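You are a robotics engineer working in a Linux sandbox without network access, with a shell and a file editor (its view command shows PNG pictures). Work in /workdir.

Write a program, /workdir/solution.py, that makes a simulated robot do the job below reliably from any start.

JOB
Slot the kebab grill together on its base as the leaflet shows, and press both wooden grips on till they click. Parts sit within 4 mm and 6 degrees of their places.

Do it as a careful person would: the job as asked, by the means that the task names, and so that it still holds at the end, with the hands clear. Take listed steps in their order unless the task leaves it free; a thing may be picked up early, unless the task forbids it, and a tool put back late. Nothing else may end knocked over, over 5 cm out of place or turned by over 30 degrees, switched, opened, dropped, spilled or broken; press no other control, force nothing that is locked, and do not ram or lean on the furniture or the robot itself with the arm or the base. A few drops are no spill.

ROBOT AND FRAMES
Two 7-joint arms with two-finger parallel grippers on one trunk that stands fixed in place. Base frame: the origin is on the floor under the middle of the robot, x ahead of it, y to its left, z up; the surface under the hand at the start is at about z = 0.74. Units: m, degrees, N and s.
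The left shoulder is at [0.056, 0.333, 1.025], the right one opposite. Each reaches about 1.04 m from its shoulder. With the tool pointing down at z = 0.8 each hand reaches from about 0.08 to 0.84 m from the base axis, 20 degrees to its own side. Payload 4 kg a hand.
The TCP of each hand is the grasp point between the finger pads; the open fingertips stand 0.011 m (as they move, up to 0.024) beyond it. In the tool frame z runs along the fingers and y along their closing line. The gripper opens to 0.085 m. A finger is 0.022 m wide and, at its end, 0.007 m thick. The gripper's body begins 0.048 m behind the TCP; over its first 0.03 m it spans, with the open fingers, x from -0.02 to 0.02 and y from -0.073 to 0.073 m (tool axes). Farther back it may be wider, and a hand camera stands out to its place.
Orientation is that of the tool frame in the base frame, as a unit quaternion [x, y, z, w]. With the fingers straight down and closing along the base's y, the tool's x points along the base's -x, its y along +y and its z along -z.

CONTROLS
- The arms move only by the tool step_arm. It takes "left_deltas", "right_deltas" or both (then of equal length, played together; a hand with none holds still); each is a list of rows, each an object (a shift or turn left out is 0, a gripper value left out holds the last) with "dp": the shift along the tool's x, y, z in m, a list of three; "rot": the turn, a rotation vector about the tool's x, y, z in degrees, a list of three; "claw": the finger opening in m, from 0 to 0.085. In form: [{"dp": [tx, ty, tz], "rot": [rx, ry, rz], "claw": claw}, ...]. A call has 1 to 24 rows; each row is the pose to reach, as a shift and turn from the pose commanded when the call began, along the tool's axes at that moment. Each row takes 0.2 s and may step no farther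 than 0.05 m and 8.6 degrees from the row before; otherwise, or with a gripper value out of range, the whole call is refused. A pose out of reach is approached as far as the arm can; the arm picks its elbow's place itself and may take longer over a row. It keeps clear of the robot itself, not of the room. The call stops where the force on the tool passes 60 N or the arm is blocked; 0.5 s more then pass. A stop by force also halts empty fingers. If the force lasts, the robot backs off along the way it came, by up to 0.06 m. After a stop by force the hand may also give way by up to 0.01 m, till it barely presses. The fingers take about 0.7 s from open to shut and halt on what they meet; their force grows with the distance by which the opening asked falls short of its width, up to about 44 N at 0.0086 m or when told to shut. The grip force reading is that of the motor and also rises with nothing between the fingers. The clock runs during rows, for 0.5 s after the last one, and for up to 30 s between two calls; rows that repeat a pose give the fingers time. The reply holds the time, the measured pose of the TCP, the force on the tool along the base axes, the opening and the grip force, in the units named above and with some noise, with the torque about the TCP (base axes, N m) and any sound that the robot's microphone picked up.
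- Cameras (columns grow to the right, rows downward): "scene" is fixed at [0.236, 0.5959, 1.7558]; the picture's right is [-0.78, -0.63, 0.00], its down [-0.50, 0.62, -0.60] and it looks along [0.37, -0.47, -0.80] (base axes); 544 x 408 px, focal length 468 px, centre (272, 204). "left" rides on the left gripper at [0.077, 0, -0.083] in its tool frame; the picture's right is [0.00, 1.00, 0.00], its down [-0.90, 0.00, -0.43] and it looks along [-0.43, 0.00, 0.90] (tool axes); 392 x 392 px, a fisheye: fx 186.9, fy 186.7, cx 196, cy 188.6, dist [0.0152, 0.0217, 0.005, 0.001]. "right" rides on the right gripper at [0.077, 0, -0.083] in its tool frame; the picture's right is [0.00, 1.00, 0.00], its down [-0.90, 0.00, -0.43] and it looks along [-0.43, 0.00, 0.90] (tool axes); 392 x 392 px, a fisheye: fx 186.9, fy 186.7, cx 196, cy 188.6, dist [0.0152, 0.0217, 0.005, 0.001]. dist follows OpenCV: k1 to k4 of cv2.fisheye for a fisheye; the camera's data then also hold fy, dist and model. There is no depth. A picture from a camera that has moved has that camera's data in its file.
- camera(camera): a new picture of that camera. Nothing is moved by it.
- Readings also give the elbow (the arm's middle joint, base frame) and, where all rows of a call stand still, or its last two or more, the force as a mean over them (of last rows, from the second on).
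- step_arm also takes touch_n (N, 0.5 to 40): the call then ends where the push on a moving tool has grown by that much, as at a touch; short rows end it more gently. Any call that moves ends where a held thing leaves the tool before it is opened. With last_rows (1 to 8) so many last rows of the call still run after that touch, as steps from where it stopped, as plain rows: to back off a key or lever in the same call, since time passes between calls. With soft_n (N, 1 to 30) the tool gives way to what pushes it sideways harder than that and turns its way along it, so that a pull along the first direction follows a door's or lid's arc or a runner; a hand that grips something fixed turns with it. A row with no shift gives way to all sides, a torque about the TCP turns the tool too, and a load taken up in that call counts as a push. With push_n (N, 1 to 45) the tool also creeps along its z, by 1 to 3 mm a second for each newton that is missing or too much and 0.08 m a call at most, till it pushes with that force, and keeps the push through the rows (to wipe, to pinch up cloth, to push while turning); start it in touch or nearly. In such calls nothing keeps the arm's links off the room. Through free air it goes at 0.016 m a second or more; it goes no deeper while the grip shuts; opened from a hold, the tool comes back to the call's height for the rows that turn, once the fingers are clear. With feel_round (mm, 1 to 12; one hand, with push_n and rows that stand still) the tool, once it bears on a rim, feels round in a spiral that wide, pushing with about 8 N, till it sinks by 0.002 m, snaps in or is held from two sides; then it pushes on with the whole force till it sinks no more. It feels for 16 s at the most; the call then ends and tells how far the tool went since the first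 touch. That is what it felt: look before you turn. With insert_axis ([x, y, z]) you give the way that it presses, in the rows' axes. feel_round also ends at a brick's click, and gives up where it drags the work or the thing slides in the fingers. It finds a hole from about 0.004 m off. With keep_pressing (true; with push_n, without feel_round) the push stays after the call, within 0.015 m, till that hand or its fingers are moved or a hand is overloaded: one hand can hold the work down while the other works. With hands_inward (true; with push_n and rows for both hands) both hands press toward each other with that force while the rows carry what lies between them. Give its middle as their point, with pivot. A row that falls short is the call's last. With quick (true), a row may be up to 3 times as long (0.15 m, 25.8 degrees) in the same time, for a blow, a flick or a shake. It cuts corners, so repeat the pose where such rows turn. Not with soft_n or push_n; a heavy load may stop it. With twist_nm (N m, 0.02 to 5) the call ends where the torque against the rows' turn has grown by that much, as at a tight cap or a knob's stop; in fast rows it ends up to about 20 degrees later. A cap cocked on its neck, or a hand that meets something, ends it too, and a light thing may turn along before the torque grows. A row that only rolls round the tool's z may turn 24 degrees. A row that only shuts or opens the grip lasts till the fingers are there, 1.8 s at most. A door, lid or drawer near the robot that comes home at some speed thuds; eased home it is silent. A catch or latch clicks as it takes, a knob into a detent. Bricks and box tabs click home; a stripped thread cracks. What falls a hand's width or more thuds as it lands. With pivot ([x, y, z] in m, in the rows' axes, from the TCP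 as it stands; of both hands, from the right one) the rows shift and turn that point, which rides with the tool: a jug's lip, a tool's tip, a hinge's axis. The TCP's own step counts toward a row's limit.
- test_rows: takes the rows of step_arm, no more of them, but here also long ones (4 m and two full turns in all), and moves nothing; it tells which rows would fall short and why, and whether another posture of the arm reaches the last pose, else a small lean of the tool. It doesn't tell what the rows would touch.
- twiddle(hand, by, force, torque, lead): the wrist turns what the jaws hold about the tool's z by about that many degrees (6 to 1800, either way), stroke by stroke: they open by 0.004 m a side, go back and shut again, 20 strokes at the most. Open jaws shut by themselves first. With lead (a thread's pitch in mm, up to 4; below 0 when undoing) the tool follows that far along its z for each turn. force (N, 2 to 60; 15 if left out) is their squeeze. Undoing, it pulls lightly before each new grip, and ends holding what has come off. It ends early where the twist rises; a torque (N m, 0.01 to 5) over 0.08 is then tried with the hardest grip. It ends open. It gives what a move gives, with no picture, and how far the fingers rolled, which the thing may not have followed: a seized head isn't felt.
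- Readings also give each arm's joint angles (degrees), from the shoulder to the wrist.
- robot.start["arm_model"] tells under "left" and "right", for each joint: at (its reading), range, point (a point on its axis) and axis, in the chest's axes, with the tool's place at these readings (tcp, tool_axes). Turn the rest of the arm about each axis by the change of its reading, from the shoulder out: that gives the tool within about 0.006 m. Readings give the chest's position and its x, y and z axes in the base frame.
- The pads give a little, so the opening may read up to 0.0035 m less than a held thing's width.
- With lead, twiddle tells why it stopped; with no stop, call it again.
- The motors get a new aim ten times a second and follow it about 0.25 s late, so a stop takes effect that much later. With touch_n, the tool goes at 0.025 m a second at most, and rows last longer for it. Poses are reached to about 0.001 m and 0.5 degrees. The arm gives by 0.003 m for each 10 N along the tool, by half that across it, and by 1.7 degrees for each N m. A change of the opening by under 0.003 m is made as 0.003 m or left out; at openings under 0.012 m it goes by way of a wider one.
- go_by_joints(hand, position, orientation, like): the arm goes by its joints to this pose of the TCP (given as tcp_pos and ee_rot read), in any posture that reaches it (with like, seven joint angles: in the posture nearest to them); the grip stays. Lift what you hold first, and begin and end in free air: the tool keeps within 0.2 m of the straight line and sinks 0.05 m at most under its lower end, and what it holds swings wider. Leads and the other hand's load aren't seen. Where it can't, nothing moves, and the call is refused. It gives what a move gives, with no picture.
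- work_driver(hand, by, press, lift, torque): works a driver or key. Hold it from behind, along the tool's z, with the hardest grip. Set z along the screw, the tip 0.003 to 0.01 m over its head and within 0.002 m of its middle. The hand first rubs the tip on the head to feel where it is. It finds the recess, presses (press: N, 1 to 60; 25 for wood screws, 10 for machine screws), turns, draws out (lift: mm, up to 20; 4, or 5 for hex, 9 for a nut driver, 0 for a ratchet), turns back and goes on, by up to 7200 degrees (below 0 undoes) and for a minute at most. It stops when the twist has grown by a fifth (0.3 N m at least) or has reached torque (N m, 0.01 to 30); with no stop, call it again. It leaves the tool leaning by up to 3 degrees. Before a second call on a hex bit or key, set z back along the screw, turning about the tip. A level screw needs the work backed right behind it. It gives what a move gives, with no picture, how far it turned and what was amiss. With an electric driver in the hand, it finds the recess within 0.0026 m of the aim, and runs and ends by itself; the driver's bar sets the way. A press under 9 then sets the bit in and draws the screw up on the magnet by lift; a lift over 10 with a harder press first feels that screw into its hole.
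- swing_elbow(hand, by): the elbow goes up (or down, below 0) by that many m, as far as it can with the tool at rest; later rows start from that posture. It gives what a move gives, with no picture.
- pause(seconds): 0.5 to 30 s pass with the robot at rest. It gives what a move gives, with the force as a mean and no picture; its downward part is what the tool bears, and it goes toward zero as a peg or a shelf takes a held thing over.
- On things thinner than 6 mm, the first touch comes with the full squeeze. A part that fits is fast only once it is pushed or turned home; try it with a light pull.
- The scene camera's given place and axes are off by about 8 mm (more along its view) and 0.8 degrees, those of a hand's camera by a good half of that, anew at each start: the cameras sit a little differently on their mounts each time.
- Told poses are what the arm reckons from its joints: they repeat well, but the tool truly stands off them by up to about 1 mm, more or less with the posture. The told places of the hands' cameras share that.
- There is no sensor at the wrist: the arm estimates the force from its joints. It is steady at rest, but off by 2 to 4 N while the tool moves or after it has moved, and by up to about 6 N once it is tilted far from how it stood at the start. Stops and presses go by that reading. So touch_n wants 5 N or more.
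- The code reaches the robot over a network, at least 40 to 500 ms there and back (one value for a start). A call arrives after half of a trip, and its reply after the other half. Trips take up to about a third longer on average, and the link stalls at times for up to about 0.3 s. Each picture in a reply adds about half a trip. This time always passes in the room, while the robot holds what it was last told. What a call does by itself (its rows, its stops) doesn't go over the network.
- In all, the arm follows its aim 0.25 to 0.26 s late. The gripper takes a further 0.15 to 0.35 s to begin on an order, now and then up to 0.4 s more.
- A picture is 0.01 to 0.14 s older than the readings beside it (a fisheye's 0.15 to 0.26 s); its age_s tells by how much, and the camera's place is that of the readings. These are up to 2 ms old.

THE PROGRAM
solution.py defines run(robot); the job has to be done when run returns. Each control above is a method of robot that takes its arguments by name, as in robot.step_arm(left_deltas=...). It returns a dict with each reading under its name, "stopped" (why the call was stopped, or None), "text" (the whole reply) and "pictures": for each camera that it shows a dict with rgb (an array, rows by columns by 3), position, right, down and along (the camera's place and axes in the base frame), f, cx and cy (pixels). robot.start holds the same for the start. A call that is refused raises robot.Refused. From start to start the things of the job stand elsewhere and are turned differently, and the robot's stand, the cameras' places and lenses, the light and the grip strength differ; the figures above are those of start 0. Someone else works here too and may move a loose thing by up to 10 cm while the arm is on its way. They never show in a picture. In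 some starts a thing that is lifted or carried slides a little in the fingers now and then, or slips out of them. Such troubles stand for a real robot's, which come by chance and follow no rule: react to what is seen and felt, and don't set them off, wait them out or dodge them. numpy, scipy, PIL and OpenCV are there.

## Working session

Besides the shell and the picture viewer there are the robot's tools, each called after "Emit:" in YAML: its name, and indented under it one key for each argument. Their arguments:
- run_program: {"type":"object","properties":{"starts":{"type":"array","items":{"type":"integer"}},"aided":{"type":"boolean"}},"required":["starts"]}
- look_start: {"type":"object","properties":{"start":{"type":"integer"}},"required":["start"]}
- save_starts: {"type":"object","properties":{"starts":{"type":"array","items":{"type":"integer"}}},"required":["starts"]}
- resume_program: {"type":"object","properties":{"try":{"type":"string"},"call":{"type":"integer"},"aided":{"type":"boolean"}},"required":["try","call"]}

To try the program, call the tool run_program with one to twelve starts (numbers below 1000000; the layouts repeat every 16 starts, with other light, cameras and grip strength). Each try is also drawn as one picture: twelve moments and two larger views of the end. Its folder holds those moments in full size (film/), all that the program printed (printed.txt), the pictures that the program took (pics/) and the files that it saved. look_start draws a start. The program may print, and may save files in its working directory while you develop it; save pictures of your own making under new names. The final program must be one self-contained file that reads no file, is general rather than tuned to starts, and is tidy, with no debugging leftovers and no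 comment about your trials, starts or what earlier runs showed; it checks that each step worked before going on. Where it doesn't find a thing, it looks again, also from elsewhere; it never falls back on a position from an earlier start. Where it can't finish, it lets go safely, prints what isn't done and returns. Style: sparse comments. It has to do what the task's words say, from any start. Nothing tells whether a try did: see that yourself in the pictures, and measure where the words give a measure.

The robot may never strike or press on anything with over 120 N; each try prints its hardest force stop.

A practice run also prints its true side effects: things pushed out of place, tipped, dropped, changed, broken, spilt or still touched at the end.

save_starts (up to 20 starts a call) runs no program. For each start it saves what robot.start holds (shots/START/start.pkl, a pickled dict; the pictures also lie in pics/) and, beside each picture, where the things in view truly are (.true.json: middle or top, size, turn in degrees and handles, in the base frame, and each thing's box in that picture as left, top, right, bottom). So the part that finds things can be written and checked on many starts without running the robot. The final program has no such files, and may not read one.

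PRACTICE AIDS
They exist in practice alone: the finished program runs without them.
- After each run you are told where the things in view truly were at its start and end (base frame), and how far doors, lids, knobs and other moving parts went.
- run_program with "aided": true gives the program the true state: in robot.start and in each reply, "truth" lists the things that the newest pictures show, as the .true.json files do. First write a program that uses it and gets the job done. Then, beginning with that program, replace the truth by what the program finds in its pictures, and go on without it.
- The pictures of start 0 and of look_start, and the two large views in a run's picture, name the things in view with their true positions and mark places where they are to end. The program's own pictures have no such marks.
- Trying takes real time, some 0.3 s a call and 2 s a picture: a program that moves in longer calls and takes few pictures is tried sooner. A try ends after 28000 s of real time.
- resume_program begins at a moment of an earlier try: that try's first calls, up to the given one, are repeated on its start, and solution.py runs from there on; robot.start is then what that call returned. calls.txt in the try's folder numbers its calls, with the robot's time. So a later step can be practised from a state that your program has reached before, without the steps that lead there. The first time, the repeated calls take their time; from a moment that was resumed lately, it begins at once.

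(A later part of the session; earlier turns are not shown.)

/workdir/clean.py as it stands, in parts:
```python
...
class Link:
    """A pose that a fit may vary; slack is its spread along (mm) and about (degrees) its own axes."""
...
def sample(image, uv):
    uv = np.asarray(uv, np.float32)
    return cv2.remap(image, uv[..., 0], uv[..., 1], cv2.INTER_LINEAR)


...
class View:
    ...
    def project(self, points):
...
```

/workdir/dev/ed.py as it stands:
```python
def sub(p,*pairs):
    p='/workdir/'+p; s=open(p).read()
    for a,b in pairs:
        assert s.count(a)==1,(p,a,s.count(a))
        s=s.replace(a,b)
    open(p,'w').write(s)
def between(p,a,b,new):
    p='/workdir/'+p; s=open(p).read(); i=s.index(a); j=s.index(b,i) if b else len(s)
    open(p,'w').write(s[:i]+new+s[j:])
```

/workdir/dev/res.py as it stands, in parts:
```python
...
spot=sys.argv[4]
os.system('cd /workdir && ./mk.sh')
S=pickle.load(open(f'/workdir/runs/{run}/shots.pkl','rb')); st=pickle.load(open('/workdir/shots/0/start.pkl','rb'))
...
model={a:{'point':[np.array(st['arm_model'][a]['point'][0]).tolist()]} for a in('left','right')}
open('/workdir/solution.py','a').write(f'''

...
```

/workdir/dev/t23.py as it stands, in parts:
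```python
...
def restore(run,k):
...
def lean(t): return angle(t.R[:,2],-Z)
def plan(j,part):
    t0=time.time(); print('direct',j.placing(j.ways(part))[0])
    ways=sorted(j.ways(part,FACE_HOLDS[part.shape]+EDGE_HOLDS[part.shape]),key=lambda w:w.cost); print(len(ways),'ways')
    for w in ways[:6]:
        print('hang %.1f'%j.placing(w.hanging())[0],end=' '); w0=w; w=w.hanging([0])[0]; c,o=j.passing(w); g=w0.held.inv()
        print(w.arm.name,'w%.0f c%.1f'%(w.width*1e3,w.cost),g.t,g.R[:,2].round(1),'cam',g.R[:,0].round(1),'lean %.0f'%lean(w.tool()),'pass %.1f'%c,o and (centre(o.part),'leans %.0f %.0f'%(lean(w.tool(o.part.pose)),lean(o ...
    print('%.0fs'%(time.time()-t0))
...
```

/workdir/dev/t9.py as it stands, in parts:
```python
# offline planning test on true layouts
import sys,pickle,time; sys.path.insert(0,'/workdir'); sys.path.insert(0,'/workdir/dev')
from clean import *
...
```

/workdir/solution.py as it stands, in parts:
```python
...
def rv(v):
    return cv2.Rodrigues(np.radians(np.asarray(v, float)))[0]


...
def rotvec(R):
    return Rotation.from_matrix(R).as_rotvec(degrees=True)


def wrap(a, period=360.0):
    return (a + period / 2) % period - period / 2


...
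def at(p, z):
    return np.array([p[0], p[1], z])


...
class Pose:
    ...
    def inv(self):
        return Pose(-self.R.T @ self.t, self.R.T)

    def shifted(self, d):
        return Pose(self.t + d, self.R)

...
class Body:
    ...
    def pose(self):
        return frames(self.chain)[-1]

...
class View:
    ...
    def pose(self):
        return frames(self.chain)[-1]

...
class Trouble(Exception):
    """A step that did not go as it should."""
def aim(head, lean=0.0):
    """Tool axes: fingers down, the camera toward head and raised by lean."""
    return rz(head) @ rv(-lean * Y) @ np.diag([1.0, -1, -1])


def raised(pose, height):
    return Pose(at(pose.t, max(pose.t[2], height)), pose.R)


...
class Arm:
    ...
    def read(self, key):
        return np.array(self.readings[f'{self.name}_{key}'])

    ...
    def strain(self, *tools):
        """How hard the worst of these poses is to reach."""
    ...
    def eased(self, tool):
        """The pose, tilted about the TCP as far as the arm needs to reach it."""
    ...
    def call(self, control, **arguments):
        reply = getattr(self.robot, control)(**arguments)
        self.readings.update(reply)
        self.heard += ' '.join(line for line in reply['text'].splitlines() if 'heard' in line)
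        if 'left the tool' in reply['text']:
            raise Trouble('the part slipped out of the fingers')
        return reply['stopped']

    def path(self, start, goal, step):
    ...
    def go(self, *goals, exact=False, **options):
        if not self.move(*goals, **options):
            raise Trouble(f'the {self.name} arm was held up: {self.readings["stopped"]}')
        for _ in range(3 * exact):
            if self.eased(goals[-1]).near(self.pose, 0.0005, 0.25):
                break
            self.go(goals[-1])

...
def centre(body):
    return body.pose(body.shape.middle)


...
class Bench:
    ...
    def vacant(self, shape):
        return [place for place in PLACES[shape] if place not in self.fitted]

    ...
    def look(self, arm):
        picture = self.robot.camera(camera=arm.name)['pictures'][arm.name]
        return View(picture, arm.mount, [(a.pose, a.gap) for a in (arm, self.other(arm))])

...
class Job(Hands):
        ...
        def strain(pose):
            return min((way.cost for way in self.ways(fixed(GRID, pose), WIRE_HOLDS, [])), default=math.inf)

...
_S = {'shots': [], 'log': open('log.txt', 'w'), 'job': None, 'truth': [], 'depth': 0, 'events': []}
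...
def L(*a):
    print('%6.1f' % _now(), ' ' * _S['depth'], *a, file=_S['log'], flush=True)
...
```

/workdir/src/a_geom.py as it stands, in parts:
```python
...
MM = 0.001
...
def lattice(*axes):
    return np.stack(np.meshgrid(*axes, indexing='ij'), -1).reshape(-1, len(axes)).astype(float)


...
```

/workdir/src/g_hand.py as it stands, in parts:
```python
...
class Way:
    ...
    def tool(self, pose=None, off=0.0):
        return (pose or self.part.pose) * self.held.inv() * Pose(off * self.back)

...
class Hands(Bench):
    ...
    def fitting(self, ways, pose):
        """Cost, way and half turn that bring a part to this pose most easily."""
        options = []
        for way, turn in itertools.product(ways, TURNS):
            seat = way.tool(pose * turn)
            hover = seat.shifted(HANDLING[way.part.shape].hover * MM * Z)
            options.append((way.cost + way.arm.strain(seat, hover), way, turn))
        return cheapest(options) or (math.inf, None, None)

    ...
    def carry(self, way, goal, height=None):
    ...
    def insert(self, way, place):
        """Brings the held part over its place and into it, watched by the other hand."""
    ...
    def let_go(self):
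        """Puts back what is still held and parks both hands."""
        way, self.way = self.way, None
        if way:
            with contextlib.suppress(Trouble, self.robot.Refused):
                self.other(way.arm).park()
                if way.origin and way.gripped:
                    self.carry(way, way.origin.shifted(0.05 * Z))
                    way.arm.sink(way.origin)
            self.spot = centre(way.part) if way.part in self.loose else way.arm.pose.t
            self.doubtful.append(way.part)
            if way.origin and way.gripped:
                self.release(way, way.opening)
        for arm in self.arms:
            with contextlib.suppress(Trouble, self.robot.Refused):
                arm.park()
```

View /workdir/v/m.png

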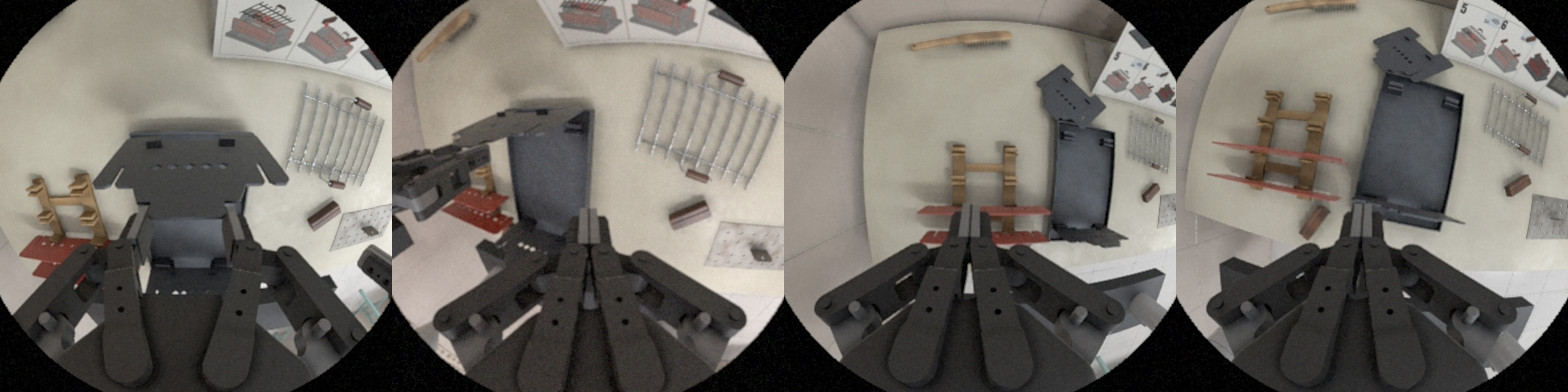

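```bash
cd /workdir && python3 - <<'E'
import sys; sys.path.insert(0,'dev')
from ed import *
sub('src/g_hand.py',
('''            options.append((way.cost + way.arm.strain(seat, hover), way, turn))
''','''            sway = [hover * Pose(R=rv(lean * Y)) for lean in (-13, 13) if way.swings]
            options.append((way.cost + way.arm.strain(seat, hover, *sway), way, turn))
'''),
('''                    self.carry(way, way.origin.shifted(0.05 * Z))
''','''                    over = at(centre(way.part) - way.origin.t, 0.16) if way.swings else 0.05 * Z
                    self.carry(way, way.origin.shifted(over))
                    way.arm.go(way.origin.shifted(0.02 * Z), step=0.008)
'''))
sub('dev/t23.py',("'lean %.0f'%lean(w.tool())","'lean %.0f'%lean(w0.tool())"))
E
cat > dev/drop.py <<'E'
# builds a practice solution.py that lets parts fall on purpose: drop.py "{'end plate':1,...}" stop_after_fitted seed
import sys,os
os.system('cd /workdir && ./mk.sh')
open('/workdir/solution.py','a').write(f'''

_TO_DROP, _STOP, _SEED = {sys.argv[1]}, {sys.argv[2]}, {sys.argv[3]}
_carry = Hands.carry
def _dropping_carry(j, way, goal, height=None):
    shape, arm = way.part.shape, way.arm
    if 'rng' not in _S: _S['rng'] = np.random.default_rng(_SEED + int(np.asarray(j.robot.start['pictures']['scene']['rgb']).sum()))
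    rng = _S['rng']
    if way.part in j.loose and not way.part.tumbled and _TO_DROP.get(shape.name, 0) > 0 and (
            height is None and (_TO_DROP[shape.name] >= len(j.vacant(shape)) or rng.random() < 0.5) or height and rng.random() < 0.3):
        _TO_DROP[shape.name] -= 1
        follow = arm.follow
        def cut(poses, *a, **k):
            if len(poses) < 6: return follow(poses, *a, **k)
            del arm.follow
            n = int(rng.uniform(0.35, 0.95) * len(poses)); start = arm.pose
            rows = [{{'dp': d.t.tolist(), 'rot': rotvec(d.R).tolist()}} for d in (start.inv() * p for p in poses[:n])]
            if n > 24: follow(poses[:n - 10]); start = arm.pose; rows = [{{'dp': d.t.tolist(), 'rot': rotvec(d.R).tolist()}} for d in (start.inv() * p for p in poses[n - 10:n])]
            rows[-3 if len(rows) > 2 else 0]['claw'] = min(way.width + 0.015, 0.085)
            arm.call('step_arm', **{{arm.name + '_deltas': rows}}); arm.call('pause', seconds=1); L('DROP', shape.name, arm.pose.t)
            raise Trouble('dropped on purpose')
        arm.follow = cut
    try: return _carry(j, way, goal, height)
    finally: arm.__dict__.pop('follow', None)
Hands.carry = _dropping_carry
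_step2 = Job.step
def _limited(j):
    if len(j.fitted) >= _STOP: L('ENOUGH'); raise SystemError('enough')
    _step2(j)
Job.step = _limited
''')
E
python3 dev/res.py 019_start20 18 2 "[0.5875,0.1558,1]"
```

```text
1644 clean.py
```

Emit:
resume_program:
  try: "019_start20"
  call: 140
  aided: true

```text
start 20: the program ran to its end; ended at 996 s after 371 calls; force stops 0; side effects: none; picture: runs/024_start20/film.png
truly, at the start (base frame, m): grill base middle [0.525, 0.031, 0.758], turned 177.0 degrees; grill end plate middle [0.532, 0.29, 0.827], turned 0.0 degrees; grill end plate middle [0.596, 0.29, 0.827], turned 0.0 degrees; grill side plate middle [0.404, 0.29, 0.792], turned -90.0 degrees; grill side plate middle [0.468, 0.29, 0.792], turned -90.0 degrees; charcoal plate middle [0.438, -0.432, 0.761], turned -87.0 degrees; wire grid middle [0.659, -0.253, 0.759], turned -101.0 degrees; wooden grip middle [0.345, 0.198, 0.751], turned 62.0 degrees; wooden grip middle [0.501, -0.248, 0.751], turned 35.0 degrees
truly, at the end (base frame, m): grill base middle [0.525, 0.031, 0.758], turned 177.0 degrees; grill end plate middle [0.77, 0.123, 0.755], turned 18.0 degrees; grill end plate middle [0.41, 0.037, 0.827], turned 177.0 degrees; grill side plate middle [0.404, 0.29, 0.792], turned -90.0 degrees; grill side plate middle [0.468, 0.29, 0.792], turned -90.0 degrees; charcoal plate middle [0.438, -0.432, 0.761], turned -87.0 degrees; wire grid middle [0.659, -0.253, 0.759], turned -101.0 degrees; wooden grip middle [0.345, 0.198, 0.751], turned 62.0 degrees; wooden grip middle [0.501, -0.248, 0.751], turned 35.0 degrees
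Setback: the part slipped out of the fingers
Setback: the end plate lies where it cannot be taken
Setback: the end plate lies where it cannot be taken
Setback: the end plate lies where it cannot be taken
Setback: the end plate lies where it cannot be taken
Setback: the end plate lies where it cannot be taken
Not done: end plate not fitted, side plate not fitted, side plate not fitted, charcoal plate not fitted, wire grid not fitted, wooden grip not fitted, wooden grip not fitted
```

```bash
cd /workdir && sed -n '/rescue/,$p' runs/024_start20/log.txt | head -20 | cut -c1-300
```

```text
 349.7  >rescue end [0.686 0.175 0.763] y36
 379.9    track [8] end [0.686 0.175 0.763] y36 end  0.73/119 err [-0.   1.4  0.8] t85/84
 387.9    track [9] end [0.685 0.176 0.763] y36 end  0.76/225 err [-0.8  1.9  0.7] t85/85
 387.9    track [8, 9] end [0.685 0.176 0.763] y36 end  0.76/347 err [-0.5  1.7  0.8] t85/85
 401.6   <take left end [0.685 0.176 0.763] y36 w50  lean27 c1.7 gap 0.05 force 24.2 span 0.628 [   6.   61.   -2.   63.  -30.   48. -116.]
 406.6   >install left end [0.685 0.176 0.763] y36 w50  lean105 c2.7 P[0.115 0.    0.012] y90
 411.0      * left [0.673  0.0678 1.0763] F [-1.7  1.1 -2.2] gap 0.0349 ['stopped in row 19 (left hand): the held thing left the tool; the commanded pose is now the measured one'] [ 28.  44.  10.  36.  -3.  88. -76.]
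 411.0    TROUBLE in install the part slipped out of the fingers
 411.0   TROUBLE in rescue the part slipped out of the fingers
 411.0  SETBACK Trouble('the part slipped out of the fingers') [('grill base', [0.525, 0.031, 0.758], 177.0, 0), (' end plate', [0.77, 0.123, 0.755], 16.0, 98), (' end plate', [0.41, 0.037, 0.827], 177.0, 0), ('side plate', [0.404, 0.29, 0.792], -90.0, 0), ('side plate', [0.468, 0.29, 0.792], -90.0,
 411.0  >let_go
 516.8  tour 10
 516.8  >review  
 516.8   track [10, 11, 12] base[0.525 0.032 0.757] y-3 base 0.95/682 end  0.70/253 err [ 0.   1.1 -0.6] t0/0 play [-0.8  0.4  0.  -0.1 -0.   0.1]
 516.8   track [10, 11, 12] side[0.404 0.291 0.792] y90 side 0.80/458 err [0.2 0.8 0.3] t0/1
 516.8   track [10, 11, 12] side[0.469 0.291 0.793] y90 side 0.82/495 err [0.7 1.  0.5] t0/0
 516.8   track [10, 11, 12] wire[ 0.659 -0.252  0.758] y169 wire 0.76/423 err [ 0.   1.3 -0.5] t0/1
 516.8   track [10, 11, 12] char[ 0.437 -0.431  0.762] y93 char 0.99/340 err [-1.   1.2  0.6] t0/0
 516.8   track [10, 11, 12] wood[ 0.501 -0.247  0.751] y125 wood 0.97/149 err [0.  0.6 0.3] t90/90
 516.8   track [10, 11, 12] wood[0.345 0.199 0.751] y152 wood 0.94/96 err [-0.2  1.4  0.4] t90/90
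```

```bash
cd /workdir && grep -n " 40[0-9]\.[0-9] s\| 41[0-1]\.[0-9] s" runs/024_start20/calls.txt; cat > /tmp/tail.py <<'E'
def run(robot):
    j = Job(robot); a = j.arms[0]
    def note(t):
        j.look(a); print(t, 'gap', a.gap, 'grip', a.read('grip_force'), [((a.pose.inv()(x['centre']) * 1000).round(), round(norm(a.pose.t - x['centre']) * 1000, 1), x['tilt'], round(wrap(x['yaw'] - a.pose.yaw, 180))) for x in _S['truth'] if 'end' in x['name'] and x['centre'][0] > 0.45])
    try:
        note('start'); p0 = a.pose
        goal = Pose([0.64, 0.03, 1.075], aim(-3, 20))
        for rep in range(4):
            P = [a.eased(p) for p in a.path(a.pose, raised(a.pose, 1.075), 0.03) + a.path(raised(a.pose, 1.075), goal, 0.03)]
            for k in range(0, len(P), 12 if rep < 2 else 24):
                a.follow(P[k:k + (12 if rep < 2 else 24)]); note('%d/%d' % (k, len(P)))
            goal, p0 = raised(p0, 1.075), goal
    except Trouble as e: print(e)
    _pk.dump(_S['shots'], open('shots.pkl', 'wb'))
E
cat /tmp/tail.py >> solution.py
```

```text
219:219 400.4 s step_arm
220:220 401.6 s step_arm
221:221 406.6 s step_arm
222:222 411.0 s step_arm
223:223 411.1 s camera
```

Emit:
resume_program:
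  try: "024_start20"
  call: 221
  aided: true

```text
start 20: the program ran to its end; ended at 412 s after 4 calls; force stops 0; side effects: none; picture: runs/025_start20/film.png
truly, at the start (base frame, m): grill base middle [0.525, 0.031, 0.758], turned 177.0 degrees; grill end plate middle [0.532, 0.29, 0.827], turned 0.0 degrees; grill end plate middle [0.596, 0.29, 0.827], turned 0.0 degrees; grill side plate middle [0.404, 0.29, 0.792], turned -90.0 degrees; grill side plate middle [0.468, 0.29, 0.792], turned -90.0 degrees; charcoal plate middle [0.438, -0.432, 0.761], turned -87.0 degrees; wire grid middle [0.659, -0.253, 0.759], turned -101.0 degrees; wooden grip middle [0.345, 0.198, 0.751], turned 62.0 degrees; wooden grip middle [0.501, -0.248, 0.751], turned 35.0 degrees
truly, at the end (base frame, m): grill base middle [0.525, 0.031, 0.758], turned 177.0 degrees; grill end plate middle [0.753, 0.114, 0.758], turned 26.0 degrees; grill end plate middle [0.41, 0.037, 0.827], turned 177.0 degrees; grill side plate middle [0.404, 0.29, 0.792], turned -90.0 degrees; grill side plate middle [0.468, 0.29, 0.792], turned -90.0 degrees; charcoal plate middle [0.438, -0.432, 0.761], turned -87.0 degrees; wire grid middle [0.659, -0.253, 0.759], turned -101.0 degrees; wooden grip middle [0.345, 0.198, 0.751], turned 62.0 degrees; wooden grip middle [0.501, -0.248, 0.751], turned 35.0 degrees; leaflet middle [0.876, -0.222, 0.873], turned -91.0 degrees
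start gap 0.05 grip 25.8 [(array([28.,  1., 78.]), np.float64(83.1), 13, 0)]
0/29 gap 0.05 grip 25.2 [(array([27.,  1., 78.]), np.float64(82.8), 16, 3)]
the part slipped out of the fingers
```

```bash
cd /workdir && cat > /tmp/r.py <<'E'
import sys; sys.path.insert(0,'/workdir/dev')
from t23 import *
j,S,view=restore('024_start20',10)
out=[]
for k in (8,9):
    d=S[k]; v=view(d); v.chain=(Link(Pose(*d['fit'][0])),); n,t,R=d['fit'][1][0]; pose=Pose(t,R)
    s=np.sign(R[2,1]); row=[]
    for y in (1.5,9.5,13.5):
        P=lattice(np.arange(-65,65,0.25),[y*s],np.arange(25,60,0.25))*MM
        uv=v.project(pose(P)).reshape(520,140,2).transpose(1,0,2)
        im=(255*np.clip(sample(S[k]['rgb'].astype(np.float32),np.ascontiguousarray(uv))/130,0,1)).astype(np.uint8)[:,:,::-1].copy()
        for g in range(-60,61,10): cv2.line(im,(260+4*g,0),(260+4*g,6),(0,0,255)); cv2.putText(im,str(g),(250+4*g,16),0,0.3,(0,0,255))
        for g in range(30,60,5): cv2.line(im,(250,4*(g-25)),(260,4*(g-25)),(0,0,255)); cv2.putText(im,str(g),(262,3+4*(g-25)),0,0.3,(0,0,255))
        row.append(im)
    out.append(np.vstack(row)); print(pose.inv()(v.pose.t))
cv2.imwrite('/workdir/v/m.png',cv2.resize(np.hstack(out),None,fx=1.4,fy=1.4))
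E
python3 /tmp/r.py
```

```text
[-0.085  0.309 -0.019]
[0.006 0.149 0.011]
```

View /workdir/v/m.png

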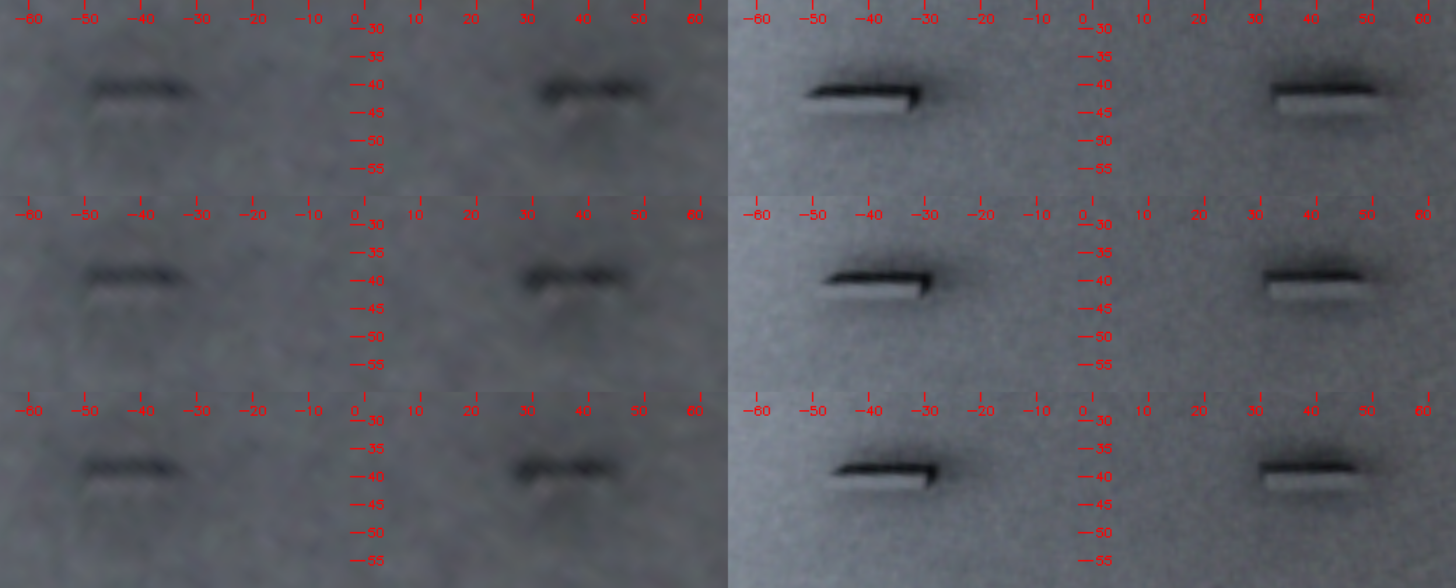

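```bash
cd /workdir && ls && wc -l src/*.py && cat mk.sh && cat src/a_geom.py src/b_shapes.py
```

```text
clean.py
dev
mk.sh
pics
runs
shots
solution.py
src
src_017
src_018
src_019
start0
v
   87 src/a_geom.py
  131 src/b_shapes.py
  208 src/c_sight.py
  152 src/d_search.py
  191 src/e_arm.py
  202 src/f_bench.py
  349 src/g_hand.py
  318 src/h_job.py
 1638 total
#!/bin/bash
cd /workdir
for f in src/[a-y]*.py; do python3 -c "import sys;print(open('$f').read().strip()+'\n\n')"; done | python3 -c "import sys;print(sys.stdin.read().rstrip())" > clean.py
if [ "$1" = final ]; then cp clean.py solution.py; else cat clean.py dev/z_log.py > solution.py; fi
python3 -c "import ast;ast.parse(open('solution.py').read())"; wc -l clean.py
"""Builds the slot-together kebab grill: end plates, side plates, charcoal plate, grid, grips."""
import collections
import contextlib
import copy
import functools
import itertools
import math

import cv2
import numpy as np
from numpy.linalg import norm
from scipy.spatial import KDTree
from scipy.spatial.transform import Rotation

TABLE = 0.74
X, Y, Z = np.eye(3)
MM = 0.001


def rv(v):
    return cv2.Rodrigues(np.radians(np.asarray(v, float)))[0]


def rz(deg):
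    return rv(deg * Z)


def rotvec(R):
    return Rotation.from_matrix(R).as_rotvec(degrees=True)


def wrap(a, period=360.0):
    return (a + period / 2) % period - period / 2


def heading(v):
    return math.degrees(math.atan2(v[1], v[0]))


def angle(a, b):
    return math.degrees(math.atan2(norm(np.cross(a, b)), a @ b))


def at(p, z):
    return np.array([p[0], p[1], z])


def lattice(*axes):
    return np.stack(np.meshgrid(*axes, indexing='ij'), -1).reshape(-1, len(axes)).astype(float)


class Pose:
    def __init__(self, t=(0, 0, 0), R=np.eye(3)):
        self.t, self.R = np.array(t, float), np.array(R, float)

    def __mul__(self, other):
        return Pose(self(other.t), self.R @ other.R)

    def __call__(self, points):
        return np.asarray(points) @ self.R.T + self.t

    def inv(self):
        return Pose(-self.R.T @ self.t, self.R.T)

    def shifted(self, d):
        return Pose(self.t + d, self.R)

    def near(self, other, shift, turn, level=False):
        d = (other.t - self.t)[:2 if level else 3]
        return norm(d) < shift and norm(rotvec(self.R.T @ other.R)) < turn

    @property
    def yaw(self):
        return heading(self.R[:, 0])

    @property
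    def tilt(self):
        return angle(self.R[:, 2], Z)


def flat(x, y, z, yaw=0.0):
    return Pose([x, y, z], rz(yaw))


HALF_TURN = flat(0, 0, 0, 180)


# Shapes, in mm. Each part stands on z = 0 as it is fitted, and the fingers close along its y.

def mirrored(half):
    return list(half) + [(-u, v) for u, v in half[::-1]]


def rectangle(u0, u1, v0, v1):
    return [(u0, v0), (u1, v0), (u1, v1), (u0, v1)]


def circle(u, v, r, n=12):
    return [(u + r * math.cos(a), v + r * math.sin(a)) for a in np.arange(n) * 2 * math.pi / n]


class Prism:
    def __init__(self, outline, axis, lo, hi):
        self.outline, self.axis = np.array(outline, float) * MM, axis
        self.lo, self.hi = lo * MM, hi * MM
        a, b = (np.insert(self.outline, axis, end, 1) for end in (self.lo, self.hi))
        u, v = self.outline.T
        d = np.roll(self.outline, -1, 0) - self.outline
        out = d[:, ::-1] * [1, -1] * np.sign(u @ np.roll(v, -1) - v @ np.roll(u, -1))
        side = np.insert(out / norm(out, axis=1, keepdims=True), axis, 0, 1)
        cap = np.tile(np.eye(3)[axis], (len(a), 1))
        # Each edge: its two ends and the normals of the two faces that meet in it.
        self.edges = np.concatenate([np.stack(e, 1) for e in (
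            (a, np.roll(a, -1, 0), -cap, side), (b, np.roll(b, -1, 0), cap, side),
            (a, b, np.roll(side, 1, 0), side))])
        self.corners = np.concatenate([a, b])

    def blocks(self, eye, points):
        """Which of the sight lines from eye to points pass through the prism."""
        k, d = self.axis, points - eye
        with np.errstate(divide='ignore', invalid='ignore'):
            ta, tb = (self.lo - eye[k]) / d[:, k], (self.hi - eye[k]) / d[:, k]
            t0 = np.maximum(np.minimum(ta, tb), 0)
            t1 = np.minimum(np.maximum(ta, tb), 1 - 0.7 * MM / norm(d, axis=1))
            d = np.delete(d, k, 1)[:, None]
            a = self.outline - np.delete(eye, k)
            e = np.roll(a, -1, 0) - a
            det = d[..., 0] * e[:, 1] - d[..., 1] * e[:, 0]
            t = (a[:, 0] * e[:, 1] - a[:, 1] * e[:, 0]) / det
            s = (a[:, 0] * d[..., 1] - a[:, 1] * d[..., 0]) / det
            beyond = (s >= 0) & (s < 1) & (t > t0[:, None])
            return (t0 < t1) & ((beyond.sum(1) % 2 == 1) | (beyond & (t < t1[:, None])).any(1))


def block(x0, x1, y0, y1, z0, z1):
    return Prism(rectangle(x0, x1, y0, y1), 2, z0, z1)


class Shape:
    """Prisms and wires give the outline, the solids hide what lies behind, and the boxes keep the hands off.
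    colour is relative to the table's and shows at the spots; tolerance is its spread in log hues."""

    def __init__(self, name, prisms, colour=(), tolerance=(), spots=(), solids=None, boxes=None, wires=()):
        self.name, self.colour, self.tolerance = name, np.array(colour), np.array(tolerance)
        self.spots = np.array(spots) * MM
        wires = np.pad(np.reshape(wires, (-1, 2, 3)) * MM, ((0, 0), (0, 2), (0, 0)))  # edges without faces
        self.edges = np.concatenate([p.edges for p in prisms] + [wires])
        self.solids = prisms if solids is None else solids
        self.boxes = [(p.corners.min(0), p.corners.max(0)) for p in boxes or self.solids or prisms]
        self.rim = np.concatenate([p.corners for p in boxes or prisms])
        self.lo, self.hi = self.rim.min(0), self.rim.max(0)
        self.middle = (self.lo + self.hi) / 2
        self.hull = lattice(*(np.linspace(a, b, int((b - a) / 0.02) + 2) for a, b in zip(self.lo, self.hi)))

    def distance(self, points):
        return np.min([norm(np.maximum(lo - points, points - hi).clip(0), axis=1) for lo, hi in self.boxes], 0)


WIRE = 3.5 * MM
BASE = Shape('base', [block(-149.7, 149.7, -89.4, 89.4, 6.5, 30)], (0.28, 0.3, 0.35), (0.6, 0.12, 0.12),
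             lattice((-135, -60, 60, 135), (-30, 30), [20]), solids=[block(-149, 149, -89, 89, 6.5, 12)]
             + [block(-149.7, 149.7, y, y + 2.1, 6.5, 30) for y in (-89.4, 87.3)]
             + [block(x, x + 2.4, -89.4, 89.4, 6.5, 30) for x in (-149.7, 147.3)])
END = Shape('end plate', [Prism(mirrored([
    (36, 22), (42, 0), (86, 0), (86, 107), (79, 114), (71, 114), (67, 110), (67, 80), (63, 80), (63, 110),
    (59, 114), (45, 114), (36, 134), (25, 134), (25, 150)]), 1, -1.5, 1.5)], (0.24, 0.24, 0.27), (0.8, 0.14, 0.13),
    [*lattice((-76, 76), [0], (12, 55, 100)), *lattice((-45, 45), [0], (35, 102)), *lattice((-15, 15), [0], (65, 140))],
    boxes=[block(-x, x, -1.5, 1.5, 0, z) for x, z in ((86, 114), (40, 134), (25, 150))])
SIDE = Shape('side plate', [Prism(mirrored([
    (109, 0), (112.8, 4), (112.8, 40), (117.2, 40), (117.2, 4), (121, 0), (133, 0), (140, 7), (140, 73),
    (133, 80)]), 1, -1.5, 1.5)], (0.58, 0.26, 0.23), (0.9, 0.36, 0.22),
    lattice((-129, -95, -35, 35, 95, 129), [0], (14, 45, 70)))
COAL = Shape('charcoal plate', [block(-111, 111, -60, 60, 0, 3)], (0.64, 0.64, 0.68), (0.5, 0.08, 0.07),
             lattice((-100, -45, 45, 100), (-50, 50), [3]),
             boxes=[block(-111, 111, -60, 60, 0, 3), block(-30, 30, -2, 2, 0, 42)])
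GRID = Shape('wire grid', [Prism(circle(x, 32.5, 6.5), 1, -18, 18) for x in (-76.6, 76.6)], (0.46, 0.37, 0.35),
             (0.55, 0.15, 0.15), lattice((-77, 77), (-9, 9), [32.5]),
             boxes=[block(-80, 80, -108, 108, 0, 7)] + [block(x, x + 13, -25, 25, 0, 39) for x in (-83, 70)],
             wires=[lattice((-76, 76), [26.35 * k], [5.5]) for k in range(-4, 5)]
             + [lattice([x], (-106, 106), [1.9]) for x in (-56.5, 56.5)])
GRIP = Shape('wooden grip', [Prism(mirrored([(11, 0), (11, 22), (9.8, 24.8), (7, 26)]), 0, -37.5, 37.5)],
             (0.45, 0.33, 0.3), (0.6, 0.18, 0.17), lattice((-28, -10, 10, 28), [0], [13]))
RACK = Shape('rack', [block(x, x + 30, -112, 112, 0, 12) for x in (-75, 45)]
             + [block(-45, 45, y, y + 20, 0, 12) for y in (-70, 50)]
             + [block(x, x + 30, y - 10, y + 10, 0, 39) for x in (-75, 45) for y in (-96, -32, 32, 96)], solids=[])

# Places in the frame of the base, in the leaflet's order.
PLACES = {END: [flat(x * MM, 0, 12 * MM, 90) for x in (-115, 115)],
          SIDE: [flat(0, y * MM, 52 * MM) for y in (-65, 65)],
          COAL: [flat(0, 0, 55 * MM)],
          GRID: [flat(0, 0, 128.3 * MM, 90)],
          GRIP: [flat(x * MM, 0, 147 * MM, 90) for x in (-115, 115)]}


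def fingertip(gap):
    """How far the fingertips stand beyond the TCP at this opening."""
    return math.sqrt(0.057 ** 2 - (gap / 2 - 0.0051) ** 2) - 0.032


def hand_hulls(gap):
    """The gripper as convex pieces in the tool frame."""
    h, tip = gap / 2 / MM, fingertip(gap) / MM
    pieces = [lattice((-20, 20), (-35, 35), (-48, -70)), lattice((-38, 38), (-42, 42), (-72, -160)),
              lattice((-46, 46), (-46, 46), (-160, -350))]
    for s in ([1, 1, 1], [1, -1, 1]):
        pieces.append(s * np.concatenate([lattice((-11, 11), (h, h + 8), [tip]),
                                          lattice((-13, 13), (h, h + 15), [tip - 45])]))
        pieces.append(s * np.concatenate([lattice((-20, 20), (h, h + 22), [tip - 42]),
                                          lattice((-20, 20), (5, 58 + 0.35 * h), (-60, -100))]))
    return [p * MM for p in pieces] + [lattice((40, 105), (-22, 22), (-75, -125)) * MM]


@functools.lru_cache(None)
def hand_points(gap):
    mix = np.linspace(0, 1, 7)[:, None, None, None]
    return [np.unique((p[:, None] * mix + p * (1 - mix)).reshape(-1, 3).round(4), axis=0) for p in hand_hulls(gap)]
```

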